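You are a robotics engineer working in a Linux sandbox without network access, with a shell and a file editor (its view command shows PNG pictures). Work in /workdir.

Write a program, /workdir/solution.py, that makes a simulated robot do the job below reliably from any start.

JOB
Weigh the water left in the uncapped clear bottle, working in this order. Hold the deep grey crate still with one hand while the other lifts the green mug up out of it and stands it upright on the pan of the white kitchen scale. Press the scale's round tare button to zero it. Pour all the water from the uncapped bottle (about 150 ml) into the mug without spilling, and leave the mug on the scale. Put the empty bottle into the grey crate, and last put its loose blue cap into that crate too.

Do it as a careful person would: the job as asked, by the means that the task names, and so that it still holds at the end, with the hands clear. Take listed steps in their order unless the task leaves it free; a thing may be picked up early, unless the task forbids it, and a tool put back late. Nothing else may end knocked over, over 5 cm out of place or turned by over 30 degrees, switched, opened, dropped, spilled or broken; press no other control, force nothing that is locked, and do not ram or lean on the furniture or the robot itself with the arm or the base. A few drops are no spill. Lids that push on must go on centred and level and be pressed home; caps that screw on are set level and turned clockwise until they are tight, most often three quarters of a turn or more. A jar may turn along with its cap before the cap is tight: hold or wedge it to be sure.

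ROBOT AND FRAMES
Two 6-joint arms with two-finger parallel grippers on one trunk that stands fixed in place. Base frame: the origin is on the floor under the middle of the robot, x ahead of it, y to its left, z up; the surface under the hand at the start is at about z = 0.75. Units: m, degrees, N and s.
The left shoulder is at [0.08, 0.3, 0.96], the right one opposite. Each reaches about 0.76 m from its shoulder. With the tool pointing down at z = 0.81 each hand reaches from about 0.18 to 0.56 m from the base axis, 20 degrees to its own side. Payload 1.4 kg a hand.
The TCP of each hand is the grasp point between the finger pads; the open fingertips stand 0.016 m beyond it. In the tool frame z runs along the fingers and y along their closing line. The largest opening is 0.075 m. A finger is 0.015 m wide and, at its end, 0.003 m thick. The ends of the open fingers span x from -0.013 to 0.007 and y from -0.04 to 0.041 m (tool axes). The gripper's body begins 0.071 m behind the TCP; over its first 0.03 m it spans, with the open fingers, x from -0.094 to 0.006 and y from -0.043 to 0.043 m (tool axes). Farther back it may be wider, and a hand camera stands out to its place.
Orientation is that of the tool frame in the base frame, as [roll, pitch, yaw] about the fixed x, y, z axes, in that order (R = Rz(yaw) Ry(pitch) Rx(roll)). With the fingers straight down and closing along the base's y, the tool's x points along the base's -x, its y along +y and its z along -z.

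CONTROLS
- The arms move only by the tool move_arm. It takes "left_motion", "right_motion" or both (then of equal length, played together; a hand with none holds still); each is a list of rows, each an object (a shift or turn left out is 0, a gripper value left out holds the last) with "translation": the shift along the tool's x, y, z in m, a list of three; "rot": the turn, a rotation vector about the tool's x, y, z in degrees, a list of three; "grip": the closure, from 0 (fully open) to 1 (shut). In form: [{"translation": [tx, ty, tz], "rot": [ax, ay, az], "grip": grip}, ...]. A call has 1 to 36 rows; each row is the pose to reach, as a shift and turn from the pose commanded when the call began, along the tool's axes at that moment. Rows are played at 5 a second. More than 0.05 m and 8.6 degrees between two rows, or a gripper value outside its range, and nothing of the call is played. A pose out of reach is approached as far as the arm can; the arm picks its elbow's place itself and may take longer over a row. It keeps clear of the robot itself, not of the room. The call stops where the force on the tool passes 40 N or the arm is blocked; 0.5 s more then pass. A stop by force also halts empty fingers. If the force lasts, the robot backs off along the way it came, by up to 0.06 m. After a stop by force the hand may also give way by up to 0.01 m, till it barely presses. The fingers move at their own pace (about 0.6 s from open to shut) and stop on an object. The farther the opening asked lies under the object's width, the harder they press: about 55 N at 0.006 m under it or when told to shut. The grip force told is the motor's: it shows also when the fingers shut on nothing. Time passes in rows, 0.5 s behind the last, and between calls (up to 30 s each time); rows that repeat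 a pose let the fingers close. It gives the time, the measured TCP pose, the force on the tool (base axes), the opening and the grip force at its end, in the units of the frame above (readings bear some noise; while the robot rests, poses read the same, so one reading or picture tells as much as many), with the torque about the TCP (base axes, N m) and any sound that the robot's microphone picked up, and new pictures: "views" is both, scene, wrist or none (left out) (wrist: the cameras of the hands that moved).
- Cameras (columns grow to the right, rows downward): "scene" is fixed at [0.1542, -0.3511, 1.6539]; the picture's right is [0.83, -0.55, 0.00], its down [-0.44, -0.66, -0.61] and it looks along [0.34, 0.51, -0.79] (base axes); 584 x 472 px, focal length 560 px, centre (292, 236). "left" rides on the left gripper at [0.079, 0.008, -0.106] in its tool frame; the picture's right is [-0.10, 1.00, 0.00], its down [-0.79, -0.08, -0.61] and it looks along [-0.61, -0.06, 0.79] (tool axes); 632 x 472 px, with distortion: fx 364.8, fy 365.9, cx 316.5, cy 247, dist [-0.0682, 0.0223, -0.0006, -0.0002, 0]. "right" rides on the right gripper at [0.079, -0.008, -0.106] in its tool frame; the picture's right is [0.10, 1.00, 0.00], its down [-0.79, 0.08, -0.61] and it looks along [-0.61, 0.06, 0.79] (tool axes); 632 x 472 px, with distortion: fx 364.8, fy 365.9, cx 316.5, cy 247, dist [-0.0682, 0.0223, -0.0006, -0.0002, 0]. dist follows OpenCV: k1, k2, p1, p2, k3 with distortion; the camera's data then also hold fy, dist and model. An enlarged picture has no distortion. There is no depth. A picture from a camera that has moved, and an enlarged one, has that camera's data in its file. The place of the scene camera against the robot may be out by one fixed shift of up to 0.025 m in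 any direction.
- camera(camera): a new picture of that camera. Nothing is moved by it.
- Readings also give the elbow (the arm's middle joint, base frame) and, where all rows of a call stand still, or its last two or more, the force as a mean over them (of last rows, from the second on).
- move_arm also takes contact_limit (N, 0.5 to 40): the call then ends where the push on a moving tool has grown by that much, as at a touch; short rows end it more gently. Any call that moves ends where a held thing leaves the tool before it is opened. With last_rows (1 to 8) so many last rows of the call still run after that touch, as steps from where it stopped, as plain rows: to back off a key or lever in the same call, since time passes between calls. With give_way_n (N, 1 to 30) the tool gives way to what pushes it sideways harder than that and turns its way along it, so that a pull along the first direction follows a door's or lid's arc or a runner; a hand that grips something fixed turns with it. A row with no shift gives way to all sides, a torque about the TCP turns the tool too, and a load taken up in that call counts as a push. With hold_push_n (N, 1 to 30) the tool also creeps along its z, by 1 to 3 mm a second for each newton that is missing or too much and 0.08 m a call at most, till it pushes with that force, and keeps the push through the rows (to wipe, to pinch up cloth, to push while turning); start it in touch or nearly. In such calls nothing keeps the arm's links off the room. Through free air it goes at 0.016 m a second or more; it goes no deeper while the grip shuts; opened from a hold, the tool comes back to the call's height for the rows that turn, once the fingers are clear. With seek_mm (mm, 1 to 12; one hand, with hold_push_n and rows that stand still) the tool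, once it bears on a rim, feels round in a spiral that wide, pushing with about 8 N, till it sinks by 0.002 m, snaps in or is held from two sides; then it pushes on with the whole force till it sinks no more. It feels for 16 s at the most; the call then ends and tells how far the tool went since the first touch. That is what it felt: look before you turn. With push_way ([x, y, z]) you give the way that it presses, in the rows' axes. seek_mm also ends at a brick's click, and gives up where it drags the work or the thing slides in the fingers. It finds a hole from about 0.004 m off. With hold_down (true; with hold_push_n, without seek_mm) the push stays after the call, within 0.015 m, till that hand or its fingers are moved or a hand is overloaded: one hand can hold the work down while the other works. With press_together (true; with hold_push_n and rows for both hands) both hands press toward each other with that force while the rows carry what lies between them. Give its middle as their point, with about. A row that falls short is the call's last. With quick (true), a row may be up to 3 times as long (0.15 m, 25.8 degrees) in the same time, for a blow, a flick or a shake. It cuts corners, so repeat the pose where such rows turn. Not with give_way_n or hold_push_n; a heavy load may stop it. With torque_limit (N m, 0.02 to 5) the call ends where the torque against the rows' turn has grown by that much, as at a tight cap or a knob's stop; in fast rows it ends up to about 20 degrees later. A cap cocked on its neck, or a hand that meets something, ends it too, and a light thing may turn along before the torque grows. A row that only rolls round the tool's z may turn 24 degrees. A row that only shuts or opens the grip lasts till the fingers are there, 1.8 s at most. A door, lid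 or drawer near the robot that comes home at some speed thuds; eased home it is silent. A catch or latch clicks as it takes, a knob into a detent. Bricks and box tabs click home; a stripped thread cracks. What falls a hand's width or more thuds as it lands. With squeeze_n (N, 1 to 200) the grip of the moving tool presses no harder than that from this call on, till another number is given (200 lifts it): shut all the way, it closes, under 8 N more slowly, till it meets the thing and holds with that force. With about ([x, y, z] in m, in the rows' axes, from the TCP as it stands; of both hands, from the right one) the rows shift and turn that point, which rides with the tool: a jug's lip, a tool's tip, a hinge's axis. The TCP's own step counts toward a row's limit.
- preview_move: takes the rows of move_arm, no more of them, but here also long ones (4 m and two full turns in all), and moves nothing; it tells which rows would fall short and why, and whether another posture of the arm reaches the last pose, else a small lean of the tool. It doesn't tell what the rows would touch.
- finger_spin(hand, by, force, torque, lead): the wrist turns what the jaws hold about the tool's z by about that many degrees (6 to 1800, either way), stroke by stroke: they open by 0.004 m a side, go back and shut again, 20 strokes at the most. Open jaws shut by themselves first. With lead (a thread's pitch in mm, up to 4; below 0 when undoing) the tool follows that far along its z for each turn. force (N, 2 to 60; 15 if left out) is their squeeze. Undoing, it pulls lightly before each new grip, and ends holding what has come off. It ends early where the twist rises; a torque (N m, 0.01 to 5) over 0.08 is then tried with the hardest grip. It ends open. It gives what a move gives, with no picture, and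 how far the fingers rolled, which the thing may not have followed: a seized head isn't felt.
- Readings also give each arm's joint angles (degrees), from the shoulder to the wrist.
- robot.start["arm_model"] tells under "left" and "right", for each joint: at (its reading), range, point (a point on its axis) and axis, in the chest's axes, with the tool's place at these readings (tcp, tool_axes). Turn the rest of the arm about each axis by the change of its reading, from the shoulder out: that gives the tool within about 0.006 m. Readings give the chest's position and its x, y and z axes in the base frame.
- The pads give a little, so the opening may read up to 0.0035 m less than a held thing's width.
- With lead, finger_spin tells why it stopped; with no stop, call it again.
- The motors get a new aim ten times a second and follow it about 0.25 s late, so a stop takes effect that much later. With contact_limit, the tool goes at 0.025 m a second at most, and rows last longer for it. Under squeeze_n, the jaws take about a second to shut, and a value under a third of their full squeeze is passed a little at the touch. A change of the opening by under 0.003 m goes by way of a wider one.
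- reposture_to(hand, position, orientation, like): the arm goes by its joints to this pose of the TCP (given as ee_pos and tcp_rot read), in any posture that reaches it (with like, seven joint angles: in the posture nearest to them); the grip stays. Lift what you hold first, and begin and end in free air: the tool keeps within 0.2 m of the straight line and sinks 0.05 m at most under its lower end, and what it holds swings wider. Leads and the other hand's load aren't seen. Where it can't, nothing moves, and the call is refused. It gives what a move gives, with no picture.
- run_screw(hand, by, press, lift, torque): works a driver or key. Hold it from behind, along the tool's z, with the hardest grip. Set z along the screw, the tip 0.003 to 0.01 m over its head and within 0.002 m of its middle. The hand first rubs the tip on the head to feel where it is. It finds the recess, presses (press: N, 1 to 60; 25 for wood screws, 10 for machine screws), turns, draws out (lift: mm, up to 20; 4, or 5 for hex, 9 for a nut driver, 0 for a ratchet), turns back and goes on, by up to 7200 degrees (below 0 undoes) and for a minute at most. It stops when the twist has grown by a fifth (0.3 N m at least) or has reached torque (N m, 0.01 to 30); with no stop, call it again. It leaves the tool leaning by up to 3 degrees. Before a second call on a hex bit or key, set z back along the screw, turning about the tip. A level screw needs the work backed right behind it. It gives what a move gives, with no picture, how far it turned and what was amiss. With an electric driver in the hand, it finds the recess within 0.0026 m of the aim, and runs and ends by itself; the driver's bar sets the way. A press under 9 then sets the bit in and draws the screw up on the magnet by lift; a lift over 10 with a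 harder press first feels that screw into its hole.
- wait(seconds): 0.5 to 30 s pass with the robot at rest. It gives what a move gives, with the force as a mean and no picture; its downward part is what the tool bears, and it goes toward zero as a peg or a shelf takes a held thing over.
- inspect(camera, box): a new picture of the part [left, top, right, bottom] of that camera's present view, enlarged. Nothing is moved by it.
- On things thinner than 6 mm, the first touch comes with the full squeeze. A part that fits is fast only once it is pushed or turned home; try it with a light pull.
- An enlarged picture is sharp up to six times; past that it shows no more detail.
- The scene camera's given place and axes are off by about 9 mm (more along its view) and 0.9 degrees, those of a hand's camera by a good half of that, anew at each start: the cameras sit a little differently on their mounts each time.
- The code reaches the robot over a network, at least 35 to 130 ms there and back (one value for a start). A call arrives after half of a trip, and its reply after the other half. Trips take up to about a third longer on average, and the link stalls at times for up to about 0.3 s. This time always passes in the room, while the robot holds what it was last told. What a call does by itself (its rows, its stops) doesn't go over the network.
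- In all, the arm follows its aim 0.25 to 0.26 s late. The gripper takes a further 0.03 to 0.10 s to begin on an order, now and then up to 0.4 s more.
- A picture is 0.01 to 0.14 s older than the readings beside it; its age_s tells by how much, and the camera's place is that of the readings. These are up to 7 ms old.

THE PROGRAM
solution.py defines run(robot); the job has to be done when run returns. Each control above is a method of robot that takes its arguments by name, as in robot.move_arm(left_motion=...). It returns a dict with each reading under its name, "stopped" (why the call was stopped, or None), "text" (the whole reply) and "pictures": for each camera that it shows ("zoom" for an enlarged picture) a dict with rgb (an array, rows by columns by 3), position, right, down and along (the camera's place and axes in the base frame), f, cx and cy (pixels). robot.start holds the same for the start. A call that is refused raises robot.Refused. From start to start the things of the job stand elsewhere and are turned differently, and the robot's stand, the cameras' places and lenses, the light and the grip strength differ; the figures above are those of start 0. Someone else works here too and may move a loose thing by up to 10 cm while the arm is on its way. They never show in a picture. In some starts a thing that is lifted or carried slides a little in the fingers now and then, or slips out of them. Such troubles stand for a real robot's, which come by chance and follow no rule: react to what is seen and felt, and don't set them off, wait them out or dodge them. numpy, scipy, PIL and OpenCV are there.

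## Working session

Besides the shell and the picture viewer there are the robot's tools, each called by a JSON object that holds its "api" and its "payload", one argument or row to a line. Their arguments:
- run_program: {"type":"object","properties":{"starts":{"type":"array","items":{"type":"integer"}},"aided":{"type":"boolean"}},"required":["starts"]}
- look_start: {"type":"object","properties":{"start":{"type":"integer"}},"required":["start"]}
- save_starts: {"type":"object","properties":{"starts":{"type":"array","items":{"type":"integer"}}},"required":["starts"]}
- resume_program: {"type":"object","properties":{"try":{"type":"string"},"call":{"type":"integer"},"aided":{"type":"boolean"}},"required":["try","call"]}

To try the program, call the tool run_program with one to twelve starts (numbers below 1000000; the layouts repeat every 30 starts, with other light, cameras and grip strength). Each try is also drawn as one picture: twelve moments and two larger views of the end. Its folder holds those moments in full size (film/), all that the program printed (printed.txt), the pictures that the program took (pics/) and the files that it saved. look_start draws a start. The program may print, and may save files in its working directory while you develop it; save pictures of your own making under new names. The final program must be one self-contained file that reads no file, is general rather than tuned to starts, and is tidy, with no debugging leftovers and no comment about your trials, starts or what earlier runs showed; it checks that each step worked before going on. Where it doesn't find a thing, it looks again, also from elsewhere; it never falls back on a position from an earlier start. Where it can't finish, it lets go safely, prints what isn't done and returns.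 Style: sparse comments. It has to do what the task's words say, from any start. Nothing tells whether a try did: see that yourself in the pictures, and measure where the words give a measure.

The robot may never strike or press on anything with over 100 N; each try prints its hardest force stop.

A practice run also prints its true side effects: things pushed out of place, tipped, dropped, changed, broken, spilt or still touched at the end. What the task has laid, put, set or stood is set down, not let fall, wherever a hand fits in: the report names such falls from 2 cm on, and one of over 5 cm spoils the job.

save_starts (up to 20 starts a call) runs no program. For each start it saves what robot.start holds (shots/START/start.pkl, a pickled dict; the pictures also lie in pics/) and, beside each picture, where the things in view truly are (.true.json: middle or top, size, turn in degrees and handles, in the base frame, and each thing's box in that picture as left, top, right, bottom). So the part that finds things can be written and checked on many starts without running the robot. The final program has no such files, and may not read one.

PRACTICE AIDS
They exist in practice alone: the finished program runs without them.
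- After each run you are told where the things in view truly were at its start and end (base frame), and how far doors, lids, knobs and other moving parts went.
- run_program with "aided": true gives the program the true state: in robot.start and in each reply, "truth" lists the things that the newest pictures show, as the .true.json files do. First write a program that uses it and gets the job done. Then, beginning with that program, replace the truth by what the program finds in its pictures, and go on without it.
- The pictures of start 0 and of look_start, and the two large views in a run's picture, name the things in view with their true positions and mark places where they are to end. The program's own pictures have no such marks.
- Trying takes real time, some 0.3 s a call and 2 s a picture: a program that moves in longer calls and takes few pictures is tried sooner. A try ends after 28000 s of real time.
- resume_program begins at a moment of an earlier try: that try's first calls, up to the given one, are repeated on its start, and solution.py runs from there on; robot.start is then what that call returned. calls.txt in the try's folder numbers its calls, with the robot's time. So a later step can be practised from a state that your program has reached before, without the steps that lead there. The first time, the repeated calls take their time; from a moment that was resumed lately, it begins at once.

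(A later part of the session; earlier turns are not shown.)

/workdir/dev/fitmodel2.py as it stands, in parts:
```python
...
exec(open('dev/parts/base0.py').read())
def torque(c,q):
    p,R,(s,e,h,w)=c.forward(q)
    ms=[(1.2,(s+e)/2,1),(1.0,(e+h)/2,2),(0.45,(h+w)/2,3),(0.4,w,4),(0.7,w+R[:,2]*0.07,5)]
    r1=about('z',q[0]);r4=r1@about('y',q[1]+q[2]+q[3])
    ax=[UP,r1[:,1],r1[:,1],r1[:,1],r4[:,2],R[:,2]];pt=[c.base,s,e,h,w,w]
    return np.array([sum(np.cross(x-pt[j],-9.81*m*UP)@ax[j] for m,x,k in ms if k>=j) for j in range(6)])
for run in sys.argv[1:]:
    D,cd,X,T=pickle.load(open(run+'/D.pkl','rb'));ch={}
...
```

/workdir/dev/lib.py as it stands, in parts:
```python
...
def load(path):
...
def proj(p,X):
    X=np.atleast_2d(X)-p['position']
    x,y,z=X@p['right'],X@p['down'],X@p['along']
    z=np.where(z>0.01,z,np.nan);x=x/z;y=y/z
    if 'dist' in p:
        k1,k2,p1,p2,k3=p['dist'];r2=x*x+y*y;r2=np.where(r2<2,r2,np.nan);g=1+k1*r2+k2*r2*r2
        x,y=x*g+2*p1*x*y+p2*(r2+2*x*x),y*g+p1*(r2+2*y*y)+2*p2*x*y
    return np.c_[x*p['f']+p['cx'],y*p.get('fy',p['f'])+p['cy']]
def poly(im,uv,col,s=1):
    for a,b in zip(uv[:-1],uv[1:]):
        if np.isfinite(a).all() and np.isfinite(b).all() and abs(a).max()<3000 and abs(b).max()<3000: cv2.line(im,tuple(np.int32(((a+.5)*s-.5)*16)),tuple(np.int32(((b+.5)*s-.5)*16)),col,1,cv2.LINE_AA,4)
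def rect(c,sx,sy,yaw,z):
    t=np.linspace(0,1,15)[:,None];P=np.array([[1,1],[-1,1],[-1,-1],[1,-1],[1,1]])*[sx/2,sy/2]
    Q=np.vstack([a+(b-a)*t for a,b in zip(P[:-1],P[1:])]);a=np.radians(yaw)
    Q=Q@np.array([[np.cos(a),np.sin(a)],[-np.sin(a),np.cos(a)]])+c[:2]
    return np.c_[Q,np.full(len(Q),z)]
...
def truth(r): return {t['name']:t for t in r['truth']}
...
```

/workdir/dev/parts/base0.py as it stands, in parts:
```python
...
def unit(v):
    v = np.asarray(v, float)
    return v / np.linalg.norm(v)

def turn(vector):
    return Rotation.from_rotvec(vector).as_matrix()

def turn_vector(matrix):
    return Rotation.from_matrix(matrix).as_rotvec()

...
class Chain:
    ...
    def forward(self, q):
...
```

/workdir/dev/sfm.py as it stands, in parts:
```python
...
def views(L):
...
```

View /workdir/dev/a.png

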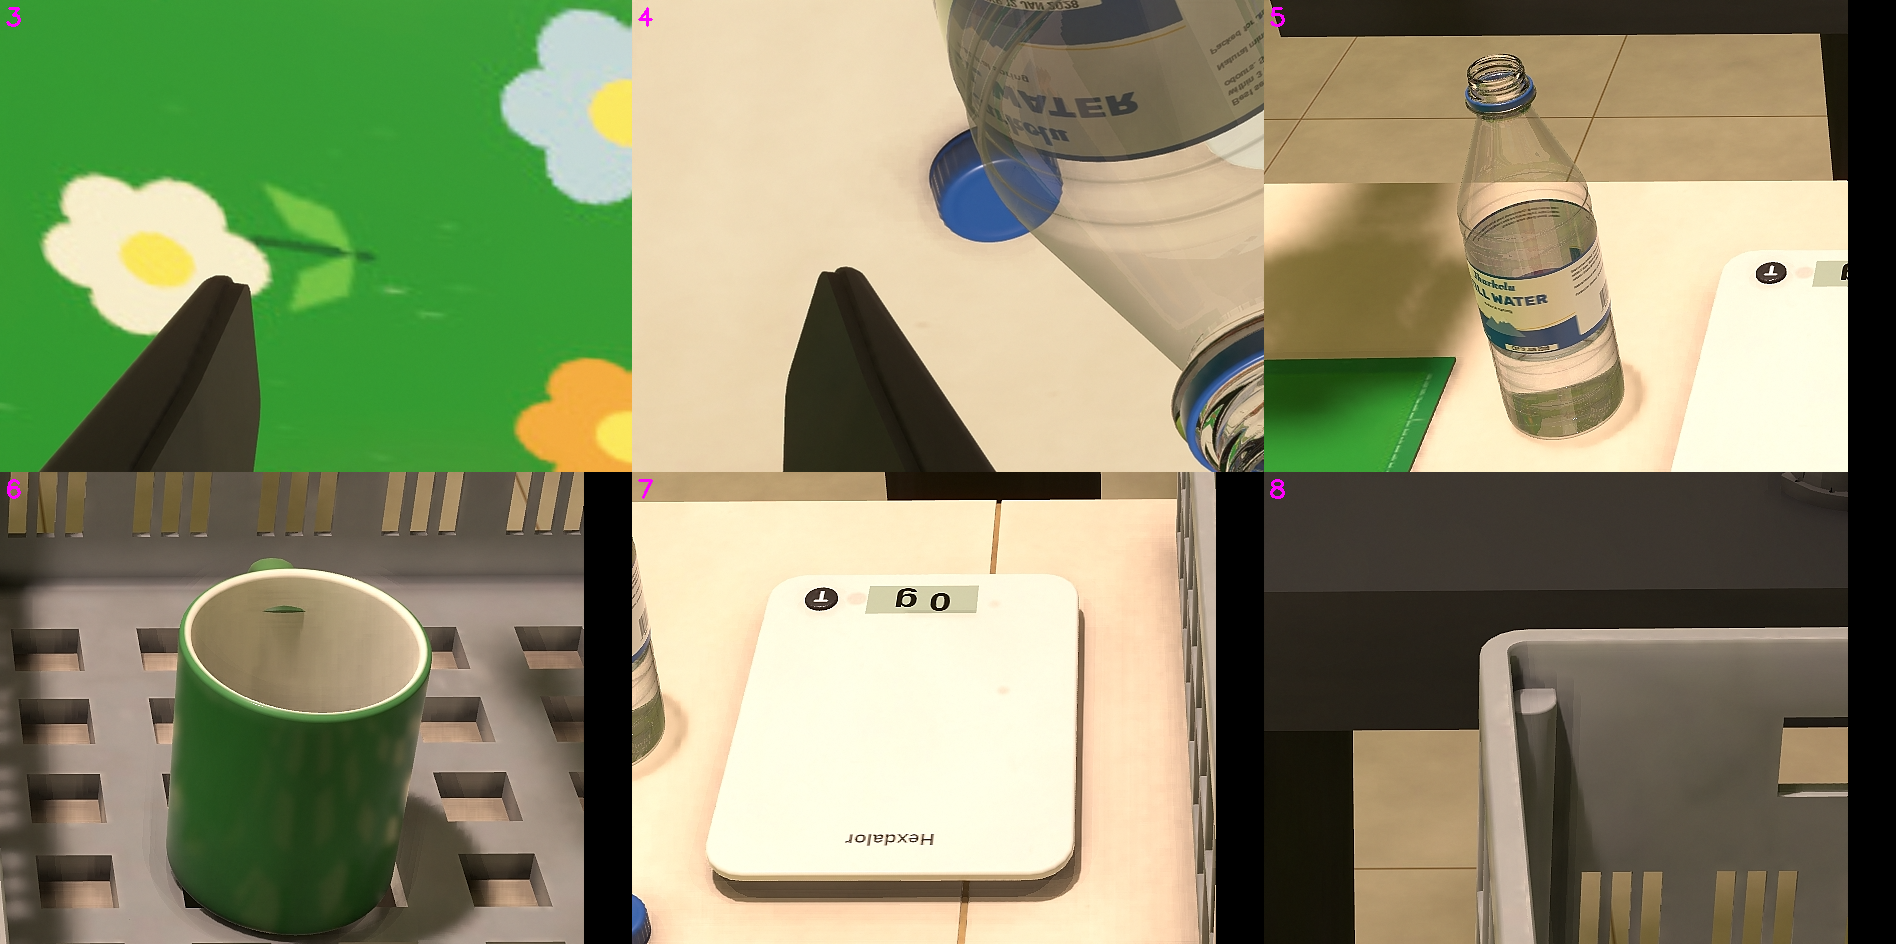

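View /workdir/dev/b.png

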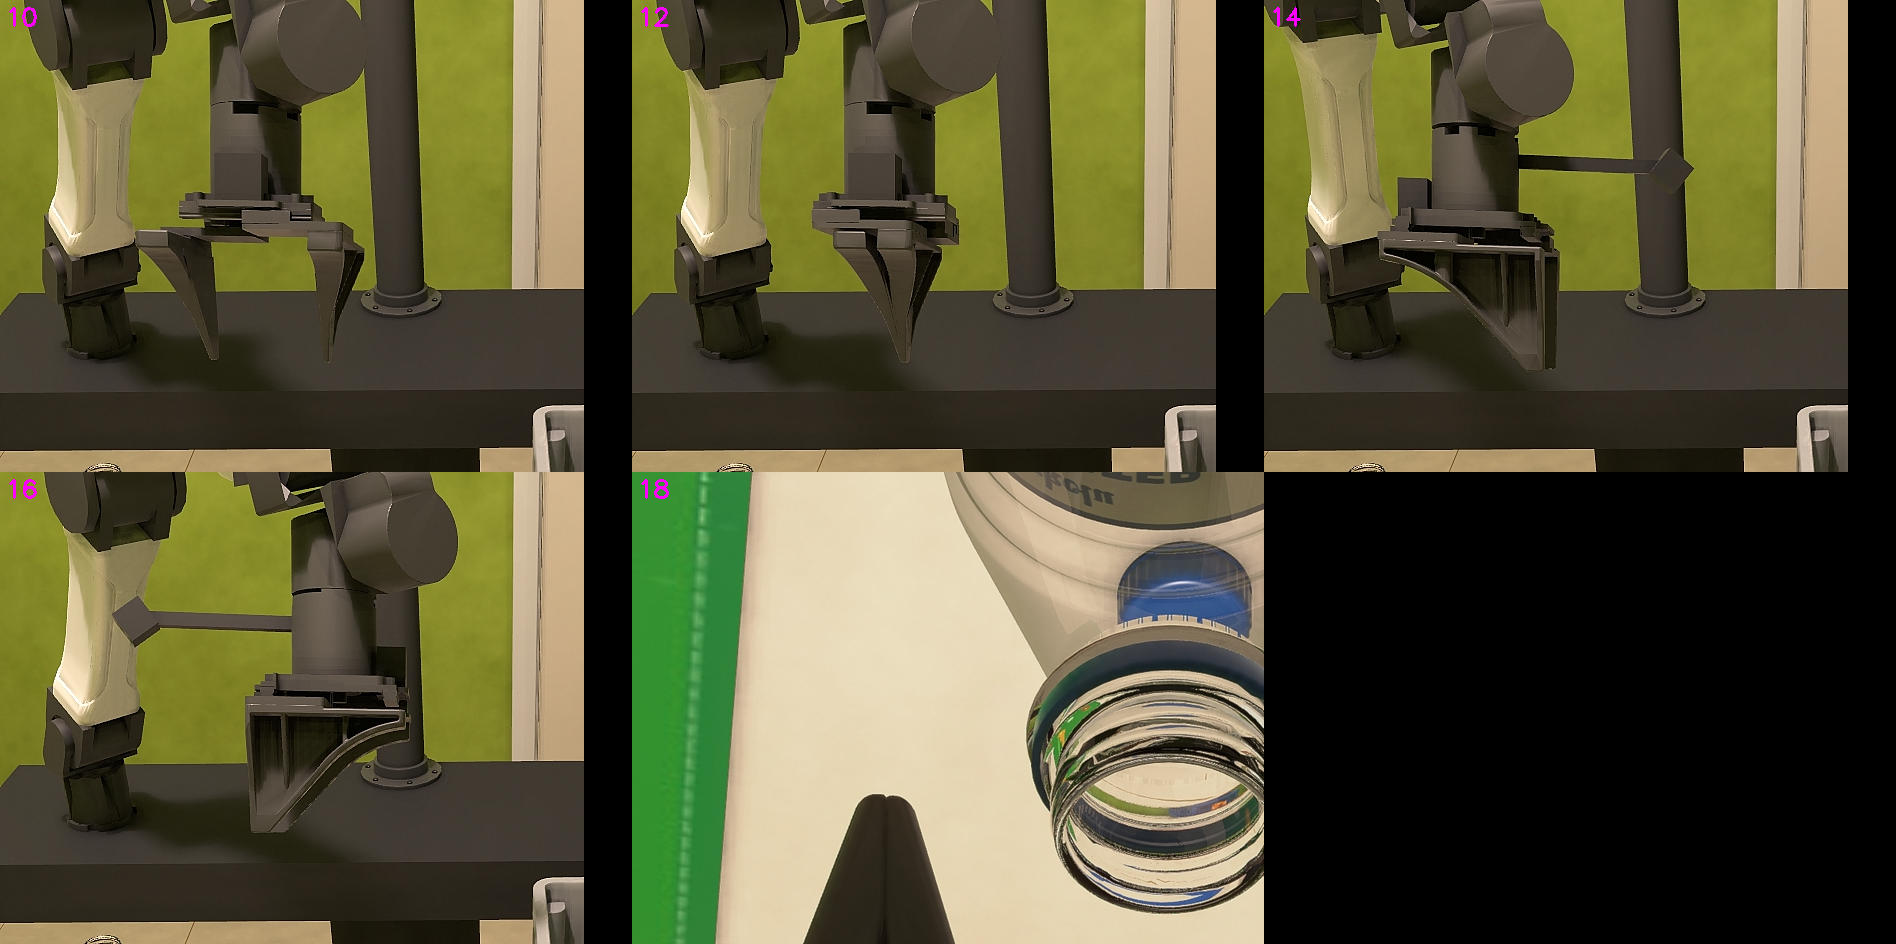

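```bash
cd /workdir; cat > dev/anchor.py <<'E'
from dev.sfm import *
from scipy.optimize import least_squares
exec(open('dev/parts/base0.py').read())
def anchored(run):
    L=load(run);V=views(L);T=truth(L[0][2]);Rs,Cs,X,good=pickle.load(open(run+'/sfm.pkl','rb'))
    return V,T,Rs,Cs,X
def setpose(V,Rs,Cs):
    for v,R,C in zip(V,Rs,Cs): v['p'].update(position=C,right=R[:,0],down=R[:,1],along=R[:,2])
def sample(im,uv):
    return cv2.remap(im,uv[...,0].astype(np.float32),uv[...,1].astype(np.float32),cv2.INTER_LINEAR,borderValue=0)
def ortho(V,x0,x1,y0,y1,z,res,maxd=0.6):
    xs=np.arange(x1,x0,-res);ys=np.arange(y1,y0,-res);G=np.stack(np.broadcast_arrays(xs[:,None],ys[None],z),-1);S=[]
    for v in V:
        if np.linalg.norm(v['p']['position']-[(x0+x1)/2,(y0+y1)/2,z])>maxd: continue
        uv=np.nan_to_num(proj(v['p'],G.reshape(-1,3)),nan=-9).reshape(*G.shape[:2],2)
        a=sample(v['p']['rgb'],uv).astype(np.float32);a[sample(v['mask'],uv)==0]=np.nan;S.append(a)
    return np.nan_to_num(np.nanmedian(S,0)).astype(np.uint8)
def tri(V,guess,detect):
    X=np.array(guess)
    for rad in (40,12):
        A=np.zeros((3,3));b=np.zeros(3);O=[]
        for v in V:
            uv=proj(v['p'],X)[0]
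            if not(20<uv[0]<610 and 20<uv[1]<450) or not v['mask'][int(uv[1])-15:int(uv[1])+15,int(uv[0])-15:int(uv[0])+15].all(): continue
            c=detect(v,uv,rad,np.linalg.norm(X-v['p']['position']))
            if c is not None: O.append((v,c))
        s=least_squares(lambda x:np.ravel([proj(v['p'],x)[0]-c for v,c in O]),X,loss='cauchy',f_scale=0.7);X=s.x
    return X,len(O),np.median(abs(s.fun))
def blob(m,uv,rad,amin,amax):
    n,l,st,ce=cv2.connectedComponentsWithStats(m.astype(np.uint8));best=None
    for i in range(1,n):
        if amin<st[i,4]<amax and np.linalg.norm(ce[i]-uv)<rad:
            c=cv2.findContours((l==i).astype(np.uint8),0,1)[0][0]
            if len(c)<8: continue
            e=cv2.fitEllipse(cv2.convexHull(c)) if len(cv2.convexHull(c))>5 else None
            if e and (best is None or st[i,4]>best[0]): best=(st[i,4],np.array(e[0]))
    return None if best is None else best[1]
def dcap(v,uv,rad,d):
    im=v['p']['rgb'].astype(int);return blob(im[...,2]-im[...,0]>25,uv,rad,(365*.016/d)**2*1.5,(365*.016/d)**2*6)
def dbut(v,uv,rad,d):
    im=v['p']['rgb'].astype(int);return blob(im.max(2)<140,uv,rad,(365*.009/d)**2*1,(365*.009/d)**2*5)
if __name__=='__main__':
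  for run,g in zip(sys.argv[1:],([.6,-.26,-.05,9.7,2.2,-1.3,4.6],[.38,-1.36,2.14,8,11.1,1.7,-14.8],[.32,4.77,.8,-25.9,9.7,-5.1,1.8])):
    V,T,Rs,Cs,X=anchored(run);G=turn(np.radians(g[:3]));f=lambda P:(1+g[6]/1000)*(P-[.4,0,1])@G.T+[.4,0,1]+np.array(g[3:6])/1000
    Rs,Cs,X=G@Rs,f(Cs),f(X);setpose(V,Rs,Cs)
    for n,d in(('lid',dcap),('kitchen scale tare button',dbut)):
        x,k,e=tri(V,T[n]['centre'],d);print(n,np.round((x-T[n]['centre'])*1000,1),k,e)
    for lo,hi in((.74,.76),):
        s=(X[:,2]>lo)&(X[:,2]<hi)&(X[:,0]<1)&(X[:,1]<T['lid']['centre'][1]-.1)
        r=least_squares(lambda a:a[0]+a[1]*(X[s,0]-.5)+a[2]*(X[s,1]+.3)-X[s,2],[.75,0,0],loss='cauchy',f_scale=.0005);print('mat',r.x,s.sum())
    c=T['mug']['centre']
    s=(X[:,2]>.735)&(X[:,2]<.78)&(abs(X[:,0]-c[0]-.05)<.17)&(abs(X[:,1]-c[1]-.03)<.12);print('floor',np.percentile(X[s,2],[10,30,50,70,90]))
    pickle.dump((Rs,Cs,X),open(run+'/kin.pkl','wb'))
    if 'start0' in run:
        a=ortho(V,.29,.73,.11,.45,.92,.0005);b=ortho(V,.29,.73,-.23,.11,.768,.0005);c=ortho(V,.29,.73,.11,.45,.762,.0005)
        for im,y1 in((a,.45),(b,.11),(c,.45)):
            for x in np.arange(.3,.73,.01): cv2.line(im,(0,round((.73-x)/.0005)),(14 if round(x*100)%5==0 else 6,round((.73-x)/.0005)),(255,0,255))
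            for y in np.arange(y1,y1-.34,-.01): cv2.line(im,(round((y1-y)/.0005),0),(round((y1-y)/.0005),14 if round(y*100)%5==0 else 6),(255,0,255))
        f2=lambda P,y1:np.c_[(y1-P[:,1])/.0005,(.73-P[:,0])/.0005]
        poly(a,f2(rect([.51,.28],.4,.3,0,0),.45),(255,0,255));poly(b,f2(rect([.48,-.01],.22,.17,0,0),.11),(255,0,255))
        cv2.imwrite('dev/a.png',np.hstack([a,c,b])[:,:,::-1])
E
python3 -W ignore dev/anchor.py runs/003_start0 runs/003_start3 runs/003_start4
```

```text
lid [ 4.1  7.4 -5.3] 42 0.24014923665743027
kitchen scale tare button [ 3.   5.4 -5.9] 9 0.11954713038673503
mat [ 0.7443 -0.0093 -0.0016] 364
floor [0.7455 0.7496 0.7518 0.7536 0.7615]
lid [11.3 13.2 -3. ] 32 0.19859910157015292
kitchen scale tare button [10.9  8.8 -3.9] 10 0.10921552258434986
mat [ 0.7462 -0.0108 -0.0003] 339
floor [0.7464 0.7516 0.7542 0.7568 0.7646]
lid [-18.1   9.9   0.2] 37 0.13421936004128554
kitchen scale tare button [-19.2   6.3  -0.4] 15 0.06771888205679488
mat [ 0.7495 -0.0148  0.0013] 519
floor [0.7501 0.7556 0.7584 0.7616 0.7695]
```

View /workdir/dev/a.png

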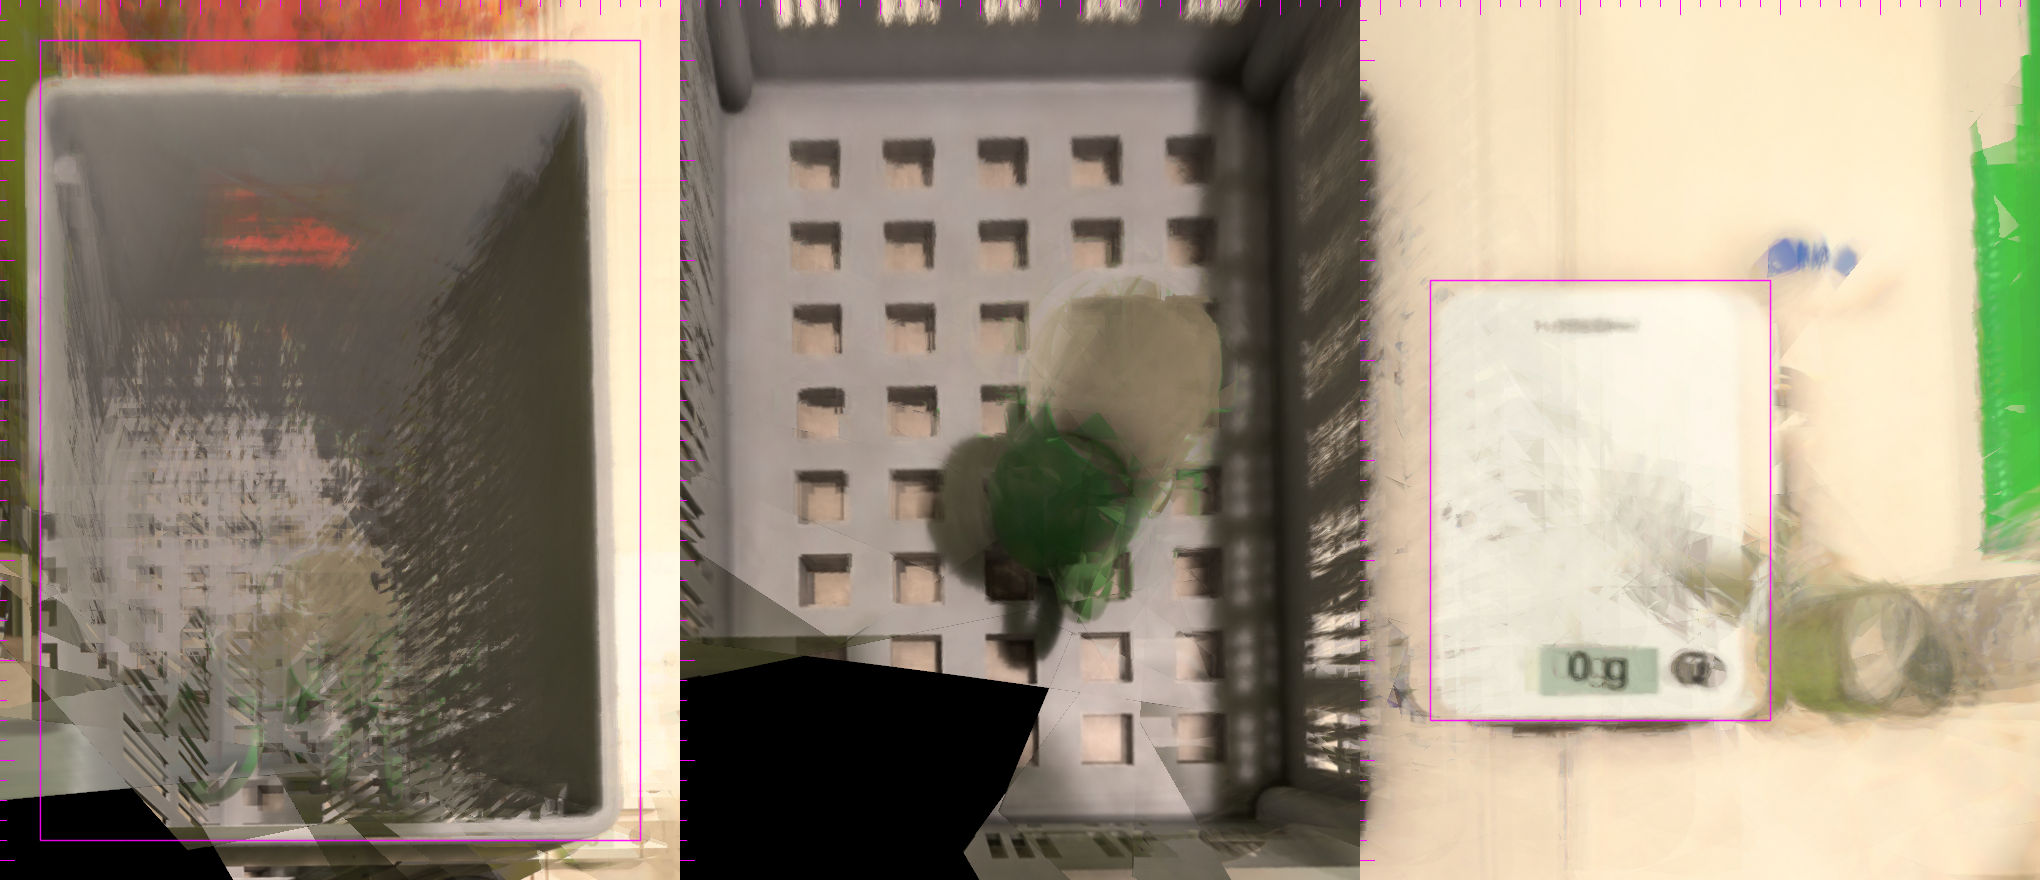

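```bash
cd /workdir; cat > dev/anchor2.py <<'E'
from dev.anchor import *
def dmug(v,uv,rad,d):
    im=v['p']['rgb'].astype(int);g=(im[...,1]>im[...,0]*1.15+3)&(im[...,1]>im[...,2]*1.15+3)
    return g
def ring(V,X):
    t=np.linspace(0,2*np.pi,60,endpoint=False);U=np.c_[np.cos(t),np.sin(t),0*t];x=np.r_[X,.037]
    for span in (8,4,3):
        O=[]
        for v in V:
            if np.linalg.norm(v['p']['position']-x[:3])>.45 or v['c']!='left': continue
            a=proj(v['p'],x[:3]+U*x[3]);b=proj(v['p'],x[:3]+U*(x[3]+.001));n=b-a
            if not np.isfinite(a).all() or not sample(v['mask'],a[None]).all(): continue
            tg=np.roll(a,-1,0)-np.roll(a,1,0);n=np.c_[tg[:,1],-tg[:,0]];n/=np.linalg.norm(n,axis=1)[:,None]
            s=np.arange(-span,span+.1,.25);g=cv2.GaussianBlur(v['p']['rgb'][...,0].astype(np.float32),(0,0),.7)
            pr=sample(g,a[:,None]+n[:,None]*s[:,None]);O.append((v,a+n*s[pr.argmax(1)][:,None],n))
        r=least_squares(lambda x:np.concatenate([((proj(v['p'],x[:3]+U*x[3])-m)*n).sum(1) for v,m,n in O]),x,loss='cauchy',f_scale=.5);x=r.x
    return x,len(O),np.median(abs(r.fun))
for run in sys.argv[1:]:
    V,T,_,_,_=anchored(run);Rs,Cs,X=pickle.load(open(run+'/kin.pkl','rb'))
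    for it in range(2):
        setpose(V,Rs,Cs)
        tc=np.array(T['lid']['centre'])+[0,0,.0005];tb=np.array(T['kitchen scale tare button']['centre'])+[0,0,.001];tm=np.array(T['mug']['centre']);tm[2]=.857
        c=tri(V,tc,dcap)[0];b=tri(V,tb,dbut)[0]
        s=(X[:,2]>.735)&(X[:,2]<.76)&(X[:,0]<1)&(X[:,1]<tc[1]-.1)
        a=least_squares(lambda a:a[0]+a[1]*(X[s,0]-.5)+a[2]*(X[s,1]+.3)-X[s,2],[.75,0,0],loss='cauchy',f_scale=.0005).x;n=unit([-a[1],-a[2],1])
        P=[c,b];Q=[tc,tb]
        if it: m=ring(V,tm);print('mug',m,tm);P.append(m[0][:3]);Q.append(tm)
        P,Q=np.array(P),np.array(Q)
        f=lambda x,P:(1+x[6])*P@turn(x[:3]).T+x[3:6]
        r=least_squares(lambda x:np.r_[(f(x,P)-Q).ravel()*1000,(turn(x[:3])@n)[:2]*1000],np.zeros(7))
        Rs,Cs,X=turn(r.x[:3])@Rs,f(r.x,Cs),f(r.x,X);print(r.x,np.round(r.fun,1),a)
    pickle.dump((Rs,Cs,X),open(run+'/true.pkl','wb'))
E
python3 -W ignore dev/anchor2.py runs/003_start0 runs/003_start3 runs/003_start4
cat > dev/fitmodel3.py <<'E'
from dev.sfm import *
from scipy.optimize import least_squares
exec(open('dev/parts/base0.py').read())
src=open('dev/fitmodel2.py').read();exec(src[src.index('def torque'):src.index('for run in')])
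for run in sys.argv[1:]:
    D,cd,X,T=pickle.load(open(run+'/D.pkl','rb'));ch={};Rs,Cs,_=pickle.load(open(run+'/true.pkl','rb'))
    for h in cd: ch[h]=Chain.__new__(Chain);ch[h].__dict__=cd[h]
    for d,R,C in zip(D,Rs,Cs): d['tau']=torque(ch[d['h']],d['q']);d['R']=R;d['C']=C
    for h in ch:
      E=[d for d in D if d['h']==h]
      print(run,h,'mean tcp err',np.round(np.mean([d['C']-d['R']@d['mR'].T@d['mp']-d['p'] for d in E],0)*1000,1))
      for use in ('','base','baserot'):
        def res(y):
            out=[]
            for d in E:
                dq=y[:6]+y[12:18]*d['tau']+y[18:24]*np.tanh(d['dq']/2)
                p,R,_=ch[h].forward(d['q']+dq)
                if 'rot' in use: G=turn(np.r_[y[27:29],0]);p=G@(p-ch[h].base)+ch[h].base;R=G@R
                if 'base' in use: p=p+y[24:27]
                Rc=R@d['mR']@turn(y[6:9]);C=p+R@(d['mp']+y[9:12])
                out.append(np.r_[turn_vector(d['R'].T@Rc)*573/2,(C-d['C'])*1000])
            return np.r_[np.ravel(out),y[:6]/4,y[6:9]/0.01,y[9:12]/0.006,y[12:24]/.5,y[24:]/.05]
        s=least_squares(res,np.zeros(29),loss='soft_l1',x_scale='jac',max_nfev=25);r=s.fun[:6*len(E)].reshape(-1,6);y=s.x
        print('  %-8s'%use,'rms',np.round(r[:,:3].std()*.2,2),np.round(r[:,3:].std(),2),'off',np.round(y[:6],1),'mount',np.round(np.degrees(y[6:9]),1),np.round(y[9:12]*1000,1),'g',np.round(y[13:17],2),'base',np.round(y[24:27]*1000,1),np.round(np.degrees(y[27:]),2))
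E
python3 -W ignore dev/fitmodel3.py runs/003_start0 runs/003_start3 runs/003_start4
```

```text
[ 0.0005 -0.0127 -0.01    0.0081 -0.0012  0.0017 -0.0021] [ 0.1 -0.   1.9 -0.1  0.  -1.9  0.4 -0.1] [ 0.7447 -0.0131 -0.0004]
mug (array([0.4637, 0.2493, 0.8593, 0.0493]), 6, np.float64(1.470750056840589)) [0.462 0.25  0.857]
[-0.0016  0.0003  0.0036 -0.001  -0.0028 -0.001   0.0006] [ 0.1  0.5  1.3 -0.4 -0.2 -2.5  0.3 -0.3  1.2  0.3  0.3] [ 0.7509 -0.      0.0013]
[-0.0007 -0.012  -0.0195 -0.0014 -0.001  -0.0053  0.0043] [ 0.1 -0.   2.  -0.1  0.  -2.   0.4 -0.1] [ 0.7466 -0.0124  0.0007]
mug (array([0.4714, 0.2015, 0.8609, 0.0396]), 11, np.float64(1.491324985866346)) [0.462 0.2   0.857]
[-0.0022  0.0001  0.0209 -0.0021 -0.0126  0.0014 -0.0035] [-0.4  2.4  1.1 -1.1 -2.3 -3.   1.5 -0.1  1.9  0.2  0.6] [ 0.7508 -0.0001  0.0017]
[-0.0016 -0.0146 -0.0173  0.0316 -0.0011 -0.0061 -0.0003] [ 0.1 -0.   2.2 -0.1  0.  -2.2  0.5 -0.1] [ 0.7495 -0.015   0.0016]
mug (array([0.4664, 0.2472, 0.86  , 0.0493]), 10, np.float64(1.2412352812338132)) [0.465 0.248 0.857]
[-0.0022  0.0005  0.003  -0.0009 -0.0029 -0.0009  0.0003] [ 0.1  0.5  1.4 -0.3 -0.1 -2.9  0.3 -0.4  1.5  0.4  0.4] [0.7509 0.0001 0.0018]
runs/003_start0 left mean tcp err [ 5.9 -1.4 -2.5]
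           rms 0.13 1.2 off [-1.1 -0.7  1.1 -0.8  2.7  1. ] mount [0.3 0.1 0.2] [-5.2  1.3  4.6] g [ 0.05 -0.1   0.28 -0.05] base [0. 0. 0.] [0. 0.]
  base     rms 0.1 0.46 off [-0.4  0.1  0.1 -0.7  2.5  1.6] mount [ 0.3  0.  -0. ] [-5.8  2.3  5.2] g [ 0.02 -0.03  0.15 -0.08] base [-4.6 -4.5  0.2] [0. 0.]
  baserot  rms 0.06 0.35 off [-0.5  0.4 -0.2 -0.5  2.5  1.6] mount [ 0.3  0.  -0. ] [-5.6  2.2  6. ] g [0.04 0.02 0.19 0.51] base [-3.5 -4.5 -0.2] [-0.08 -0.66]
runs/003_start0 right mean tcp err [-2.1 -3.5  5.5]
           rms 0.12 1.32 off [ 0.2 -1.8  1.6 -1.6  0.  -0.2] mount [-0.1  0.2  0.2] [ 0.9 -4.7 -4.7] g [ 0.1  -0.06  0.42  0.13] base [0. 0. 0.] [0. 0.]
  base     rms 0.09 0.42 off [ 0.3 -0.3 -0.8 -1.1  0.1 -0.1] mount [0.1 0.1 0.2] [-1.2 -4.7 -3.6] g [0.04 0.09 0.08 0.03] base [-7.4 -2.  -1.9] [0. 0.]
  baserot  rms 0.06 0.35 off [ 0.3  0.1 -0.7 -1.1  0.3 -0.1] mount [0.1 0.1 0.2] [-1.2 -4.8 -3.3] g [0.05 0.08 0.14 0.54] base [-6.7 -2.4 -2.1] [-0.13 -0.6 ]
runs/003_start3 left mean tcp err [-14.8  -1.2   1.7]
           rms 0.24 3.37 off [ 0.1 -3.   4.6 -2.4  0.8 -4.9] mount [0.1 0.7 0.4] [ 2.5 -4.5 -8.4] g [ 0.11 -0.21  0.68 -0.06] base [0. 0. 0.] [0. 0.]
  base     rms 0.13 0.41 off [ 1.2 -0.1  0.5 -1.1  0.5 -4. ] mount [0.2 0.5 0.2] [-0.5  0.3 -4.8] g [ 0.01 -0.06  0.15 -0.08] base [-16.4  -9.6  -2.4] [0. 0.]
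  baserot  rms 0.07 0.32 off [ 1.2  0.3  0.2 -0.9  0.4 -4. ] mount [0.2 0.5 0.2] [-0.4  0.3 -3.9] g [ 0.03 -0.    0.16  0.58] base [-14.9  -9.4  -3. ] [-0.06 -0.82]
runs/003_start3 right mean tcp err [4.2 4.2 6. ]
           rms 0.17 2.97 off [ 0.6 -2.7  4.1 -5.4  0.4  0.9] mount [-0.7  0.2  0.2] [ 1.8  0.2 -1.1] g [ 0.12 -0.3   0.76  0.11] base [0. 0. 0.] [0. 0.]
  base     rms 0.1 0.54 off [ 1.4 -0.1 -0.4 -4.8  0.3  1.6] mount [-0.4  0.  -0. ] [-3.4  2.5  3.8] g [ 0.03  0.05  0.14 -0.01] base [-15.2 -11.3  -1. ] [0. 0.]
  baserot  rms 0.07 0.5 off [ 1.4  0.3 -0.3 -4.8  0.6  1.8] mount [-0.4  0.   0. ] [-3.4  2.3  3.8] g [0.02 0.05 0.18 0.39] base [-14.5 -12.4  -1.5] [-0.26 -0.49]
runs/003_start4 left mean tcp err [-7.6  4.3 -9.9]
           rms 0.16 3.35 off [ 0.7  3.9 -5.1  6.4 -0.8  1.1] mount [-0.2  0.1 -0. ] [4.7 0.2 2.7] g [-0.06  0.21 -0.01 -0.04] base [0. 0. 0.] [0. 0.]
  base     rms 0.09 0.52 off [ 0.6  0.3 -0.7  6.3 -0.8  0.9] mount [-0.3  0.1  0.2] [ 5.5 -1.9 -6.5] g [ 0.01 -0.01  0.16  0.11] base [20.  -0.7 -7.7] [0. 0.]
  baserot  rms 0.06 0.51 off [ 0.6  0.5 -0.8  6.4 -0.7  1. ] mount [-0.3  0.1  0.2] [ 5.5 -2.1 -5.9] g [0.02 0.02 0.24 0.51] base [20.6 -1.4 -7.5] [-0.23 -0.35]
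runs/003_start4 right mean tcp err [-2.4  3.4 -4.4]
           rms 0.2 1.97 off [-0.1  1.8 -2.2  2.9  0.5  0.6] mount [-0.   0.2  0.3] [-2.   1.7  1.1] g [-0.02  0.09  0.17 -0.81] base [0. 0. 0.] [0. 0.]
  base     rms 0.16 0.47 off [ 0.2 -0.1 -0.6  3.1  0.3  1. ] mount [-0.2  0.3  0.2] [-0.3  2.  -4.2] g [ 0.03  0.06  0.13 -0.5 ] base [11.8 -0.2 -5. ] [0. 0.]
  baserot  rms 0.06 0.32 off [ 0.1  0.7 -0.5  3.1  0.6  1. ] mount [-0.2  0.3  0.2] [-0.2  1.9 -3.4] g [0.05 0.07 0.25 0.52] base [13.2 -0.9 -5.1] [-0.21 -1.25]
```

```bash
cd /workdir; cat > dev/tips.py <<'E'
from dev.sfm import *
exec(open('dev/parts/base0.py').read())
M={('0','left'):[.3,0,0,-5.6,2.2,6],('0','right'):[.1,.1,.2,-1.2,-4.8,-3.3],('3','left'):[.2,.5,.2,-.4,.3,-3.9],('3','right'):[-.4,0,0,-3.4,2.3,3.8],('4','left'):[-.3,.1,.2,5.5,-2.1,-5.9],('4','right'):[-.2,.3,.2,-.2,1.9,-3.4]}
def tips(grey,guess):
    out=[]
    for u,v in np.int32(guess):
        w=cv2.resize(grey[v-45:v+45,u-45:u+45].astype(np.float32),None,fx=4,fy=4,interpolation=cv2.INTER_CUBIC)
        lo,hi=np.percentile(w[-40:],8),np.median(w[:100]);m=(w<(lo+hi)/2).astype(np.uint8)
        n,l,st,_=cv2.connectedComponentsWithStats(m);k=1+st[1:,4].argmax();ys,xs=np.nonzero(l==k);top=ys.min();s=ys<top+12
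        out.append([(xs[s].mean()+.5)/4-.5+u-45,(ys[s].mean()+.5)/4-.5+v-45])
    return np.array(out)
rays=[];ims=[]
for st in '034':
    run='runs/003_start'+st;L=load(run);V=views(L);D=pickle.load(open(run+'/D.pkl','rb'))[0]
    for h in('left','right'):
        E=[(v,d) for v,d in zip(V,D) if v['c']==h];m=np.array(M[st,h])
        mR=Ro.from_matrix([d['mR'] for v,d in E]).mean().as_matrix()@turn(np.radians(m[:3]));mp=np.mean([d['mp'] for v,d in E],0)+m[3:]/1000
        p=dict(E[0][0]['p'],position=mp,right=mR[:,0],down=mR[:,1],along=mR[:,2]);w=E[0][0]['r'][h+'_gripper_width']
        g=proj(p,np.array([[.005,-.039,.016],[.005,.039,.016]]))
        for n in (slice(0,30),slice(0,8),slice(10,18)):
            grey=np.percentile([v['p']['rgb'].max(2) for v,d in E[n]],80,axis=0);t=tips(grey,g);print(st,h,w,np.round((t-g).ravel(),1),end=' | ')
            if n.stop==30:
                r=np.c_[cv2.undistortPoints(t[:,None],*Kd(p))[:,0],[1,1]]@mR.T;P=mp+r*((.016-mp[2])/r[:,2])[:,None];print(np.round(P[:,:2].ravel()*1000,1),end='')
        print()
    print(np.mean([d['mp'] for v,d in E],0),np.std([d['mp'] for v,d in E],0),Ro.from_matrix([d['mR'] for v,d in E]).mean().as_matrix().ravel())
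E
python3 -W ignore dev/tips.py
```

```text
0 left 0.0748 [-4.7 -1.6  1.3 -3.5] | [  5.9 -40.6   6.4  39.4]0 left 0.0748 [-4.6 -1.8  1.4 -3.3] | 0 left 0.0748 [-4.6 -1.8  1.3 -3.6] | 
0 right 0.075 [-1.9  0.8 -0.5  2. ] | [  4.6 -39.7   4.1  39.1]0 right 0.075 [-1.8  0.8 -0.4  2. ] | 0 right 0.075 [-1.7  0.8 -0.5  2. ] | 
[ 0.0784 -0.0086 -0.1055] [0.0005 0.0006 0.0002] [ 0.0984 -0.7873 -0.6087  0.9951  0.0776  0.0605 -0.0004 -0.6117  0.7911]
3 left 0.0747 [ 2.3 -0.1  4.3  0.6] | [  5.  -38.    4.6  40.7]3 left 0.0747 [ 2.2 -0.3  4.3  0.7] | 3 left 0.0747 [ 2.3 -0.1  4.1  0.6] | 
3 right 0.0748 [-2.1  0.5  3.4  3. ] | [  4.7 -39.8   3.8  40.7]3 right 0.0748 [-1.9  0.7  3.3  3. ] | 3 right 0.0748 [-2.2  0.8  3.3  3. ] | 
[ 0.0805 -0.008  -0.1071] [0.0003 0.0006 0.0003] [ 0.097  -0.7867 -0.6096  0.9953  0.0768  0.0593  0.0001 -0.6125  0.7905]
4 left 0.0751 [ 1.3 -1.5  5.  -0.5] | [  5.7 -38.3   5.   41. ]4 left 0.0751 [ 1.3 -1.7  4.9 -0.5] | 4 left 0.0751 [ 1.3 -1.3  5.  -0.3] | 
4 right 0.0751 [-5.2 -0.7 -1.  -1.2] | [  5.2 -41.    5.5  38.4]4 right 0.0751 [-5.3 -0.7 -1.  -1.2] | 4 right 0.0751 [-5.2 -0.7 -5.5 -2.3] | 
[ 0.0802 -0.0091 -0.1067] [0.0006 0.0004 0.0004] [ 0.0967 -0.7869 -0.6094  0.9953  0.0762  0.0596 -0.0004 -0.6123  0.7906]
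```

```bash
cd /workdir; cat > dev/geom.py <<'E'
from dev.anchor import *
run='runs/003_start0'
V,T,_,_,_=anchored(run);Rs,Cs,X=pickle.load(open(run+'/true.pkl','rb'));setpose(V,Rs,Cs)
def ticks(im,cx,cy,res):
    h,w=im.shape[:2]
    for k in range(-30,31):
        l=16 if k%5==0 else 7
        y=round(h/2+k*.01/res);x=round(w/2+k*.01/res);cv2.line(im,(0,y),(l,y),(255,0,255));cv2.line(im,(x,0),(x,l),(255,0,255))
    cv2.drawMarker(im,(w//2,h//2),(255,0,255));return im
def o(c,sx,sy,z,res,W=V): return ticks(ortho(W,c[0]-sx,c[0]+sx-1e-9,c[1]-sy,c[1]+sy-1e-9,z,res),0,0,res)
c=T['spare crate']['centre'];s=T['kitchen scale']['centre'];m=T['mug']['centre'];b=T['water bottle']['centre']
a=o(c,.22,.17,.92,.0005);f=o(c,.22,.17,.762,.0005)
sc=o(s,.13,.11,.768,.0005);mg=o(m,.045,.055,.857,.00025,[v for v in V if v['c']=='left'])
# bottle: unrolled silhouette plane
S=[]
for v in V:
    d=np.array(b[:2])-v['p']['position'][:2];d/=np.linalg.norm(d);n=np.array([d[1],-d[0]])
    zs=np.arange(.97,.75,-.0005);rows=[]
    th=np.radians(np.arange(-60,61,1.0));U=-np.cos(th)[:,None]*d+np.sin(th)[:,None]*n
    r=np.interp(zs-.75,[0,.14,.19,.22],[.032,.032,.015,.015])
    G=np.concatenate([np.array(b[:2])+r[:,None,None]*U[None],np.broadcast_to(zs[:,None,None],(len(zs),len(th),1))],2)
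    uv=np.nan_to_num(proj(v['p'],G.reshape(-1,3)),nan=-9).reshape(*G.shape[:2],2)
    if sample(v['mask'],uv).mean()>.9: S.append((v['p']['position'][2]/np.linalg.norm(np.array(b[:2])-v['p']['position'][:2]),sample(v['p']['rgb'],uv)))
S.sort(key=lambda t:t[0]);bt=np.hstack([t[1] for t in S[:10]])
for k in range(23): cv2.line(bt,(0,440-20*k),(16 if k%5==0 else 7,440-20*k),(255,0,255))
cv2.imwrite('dev/a.png',np.hstack([a,f,np.vstack([sc,mg])])[:,:,::-1]);cv2.imwrite('dev/b.png',bt[:,:,::-1])
E
python3 -W ignore dev/geom.py
```

```text
(no output)
```

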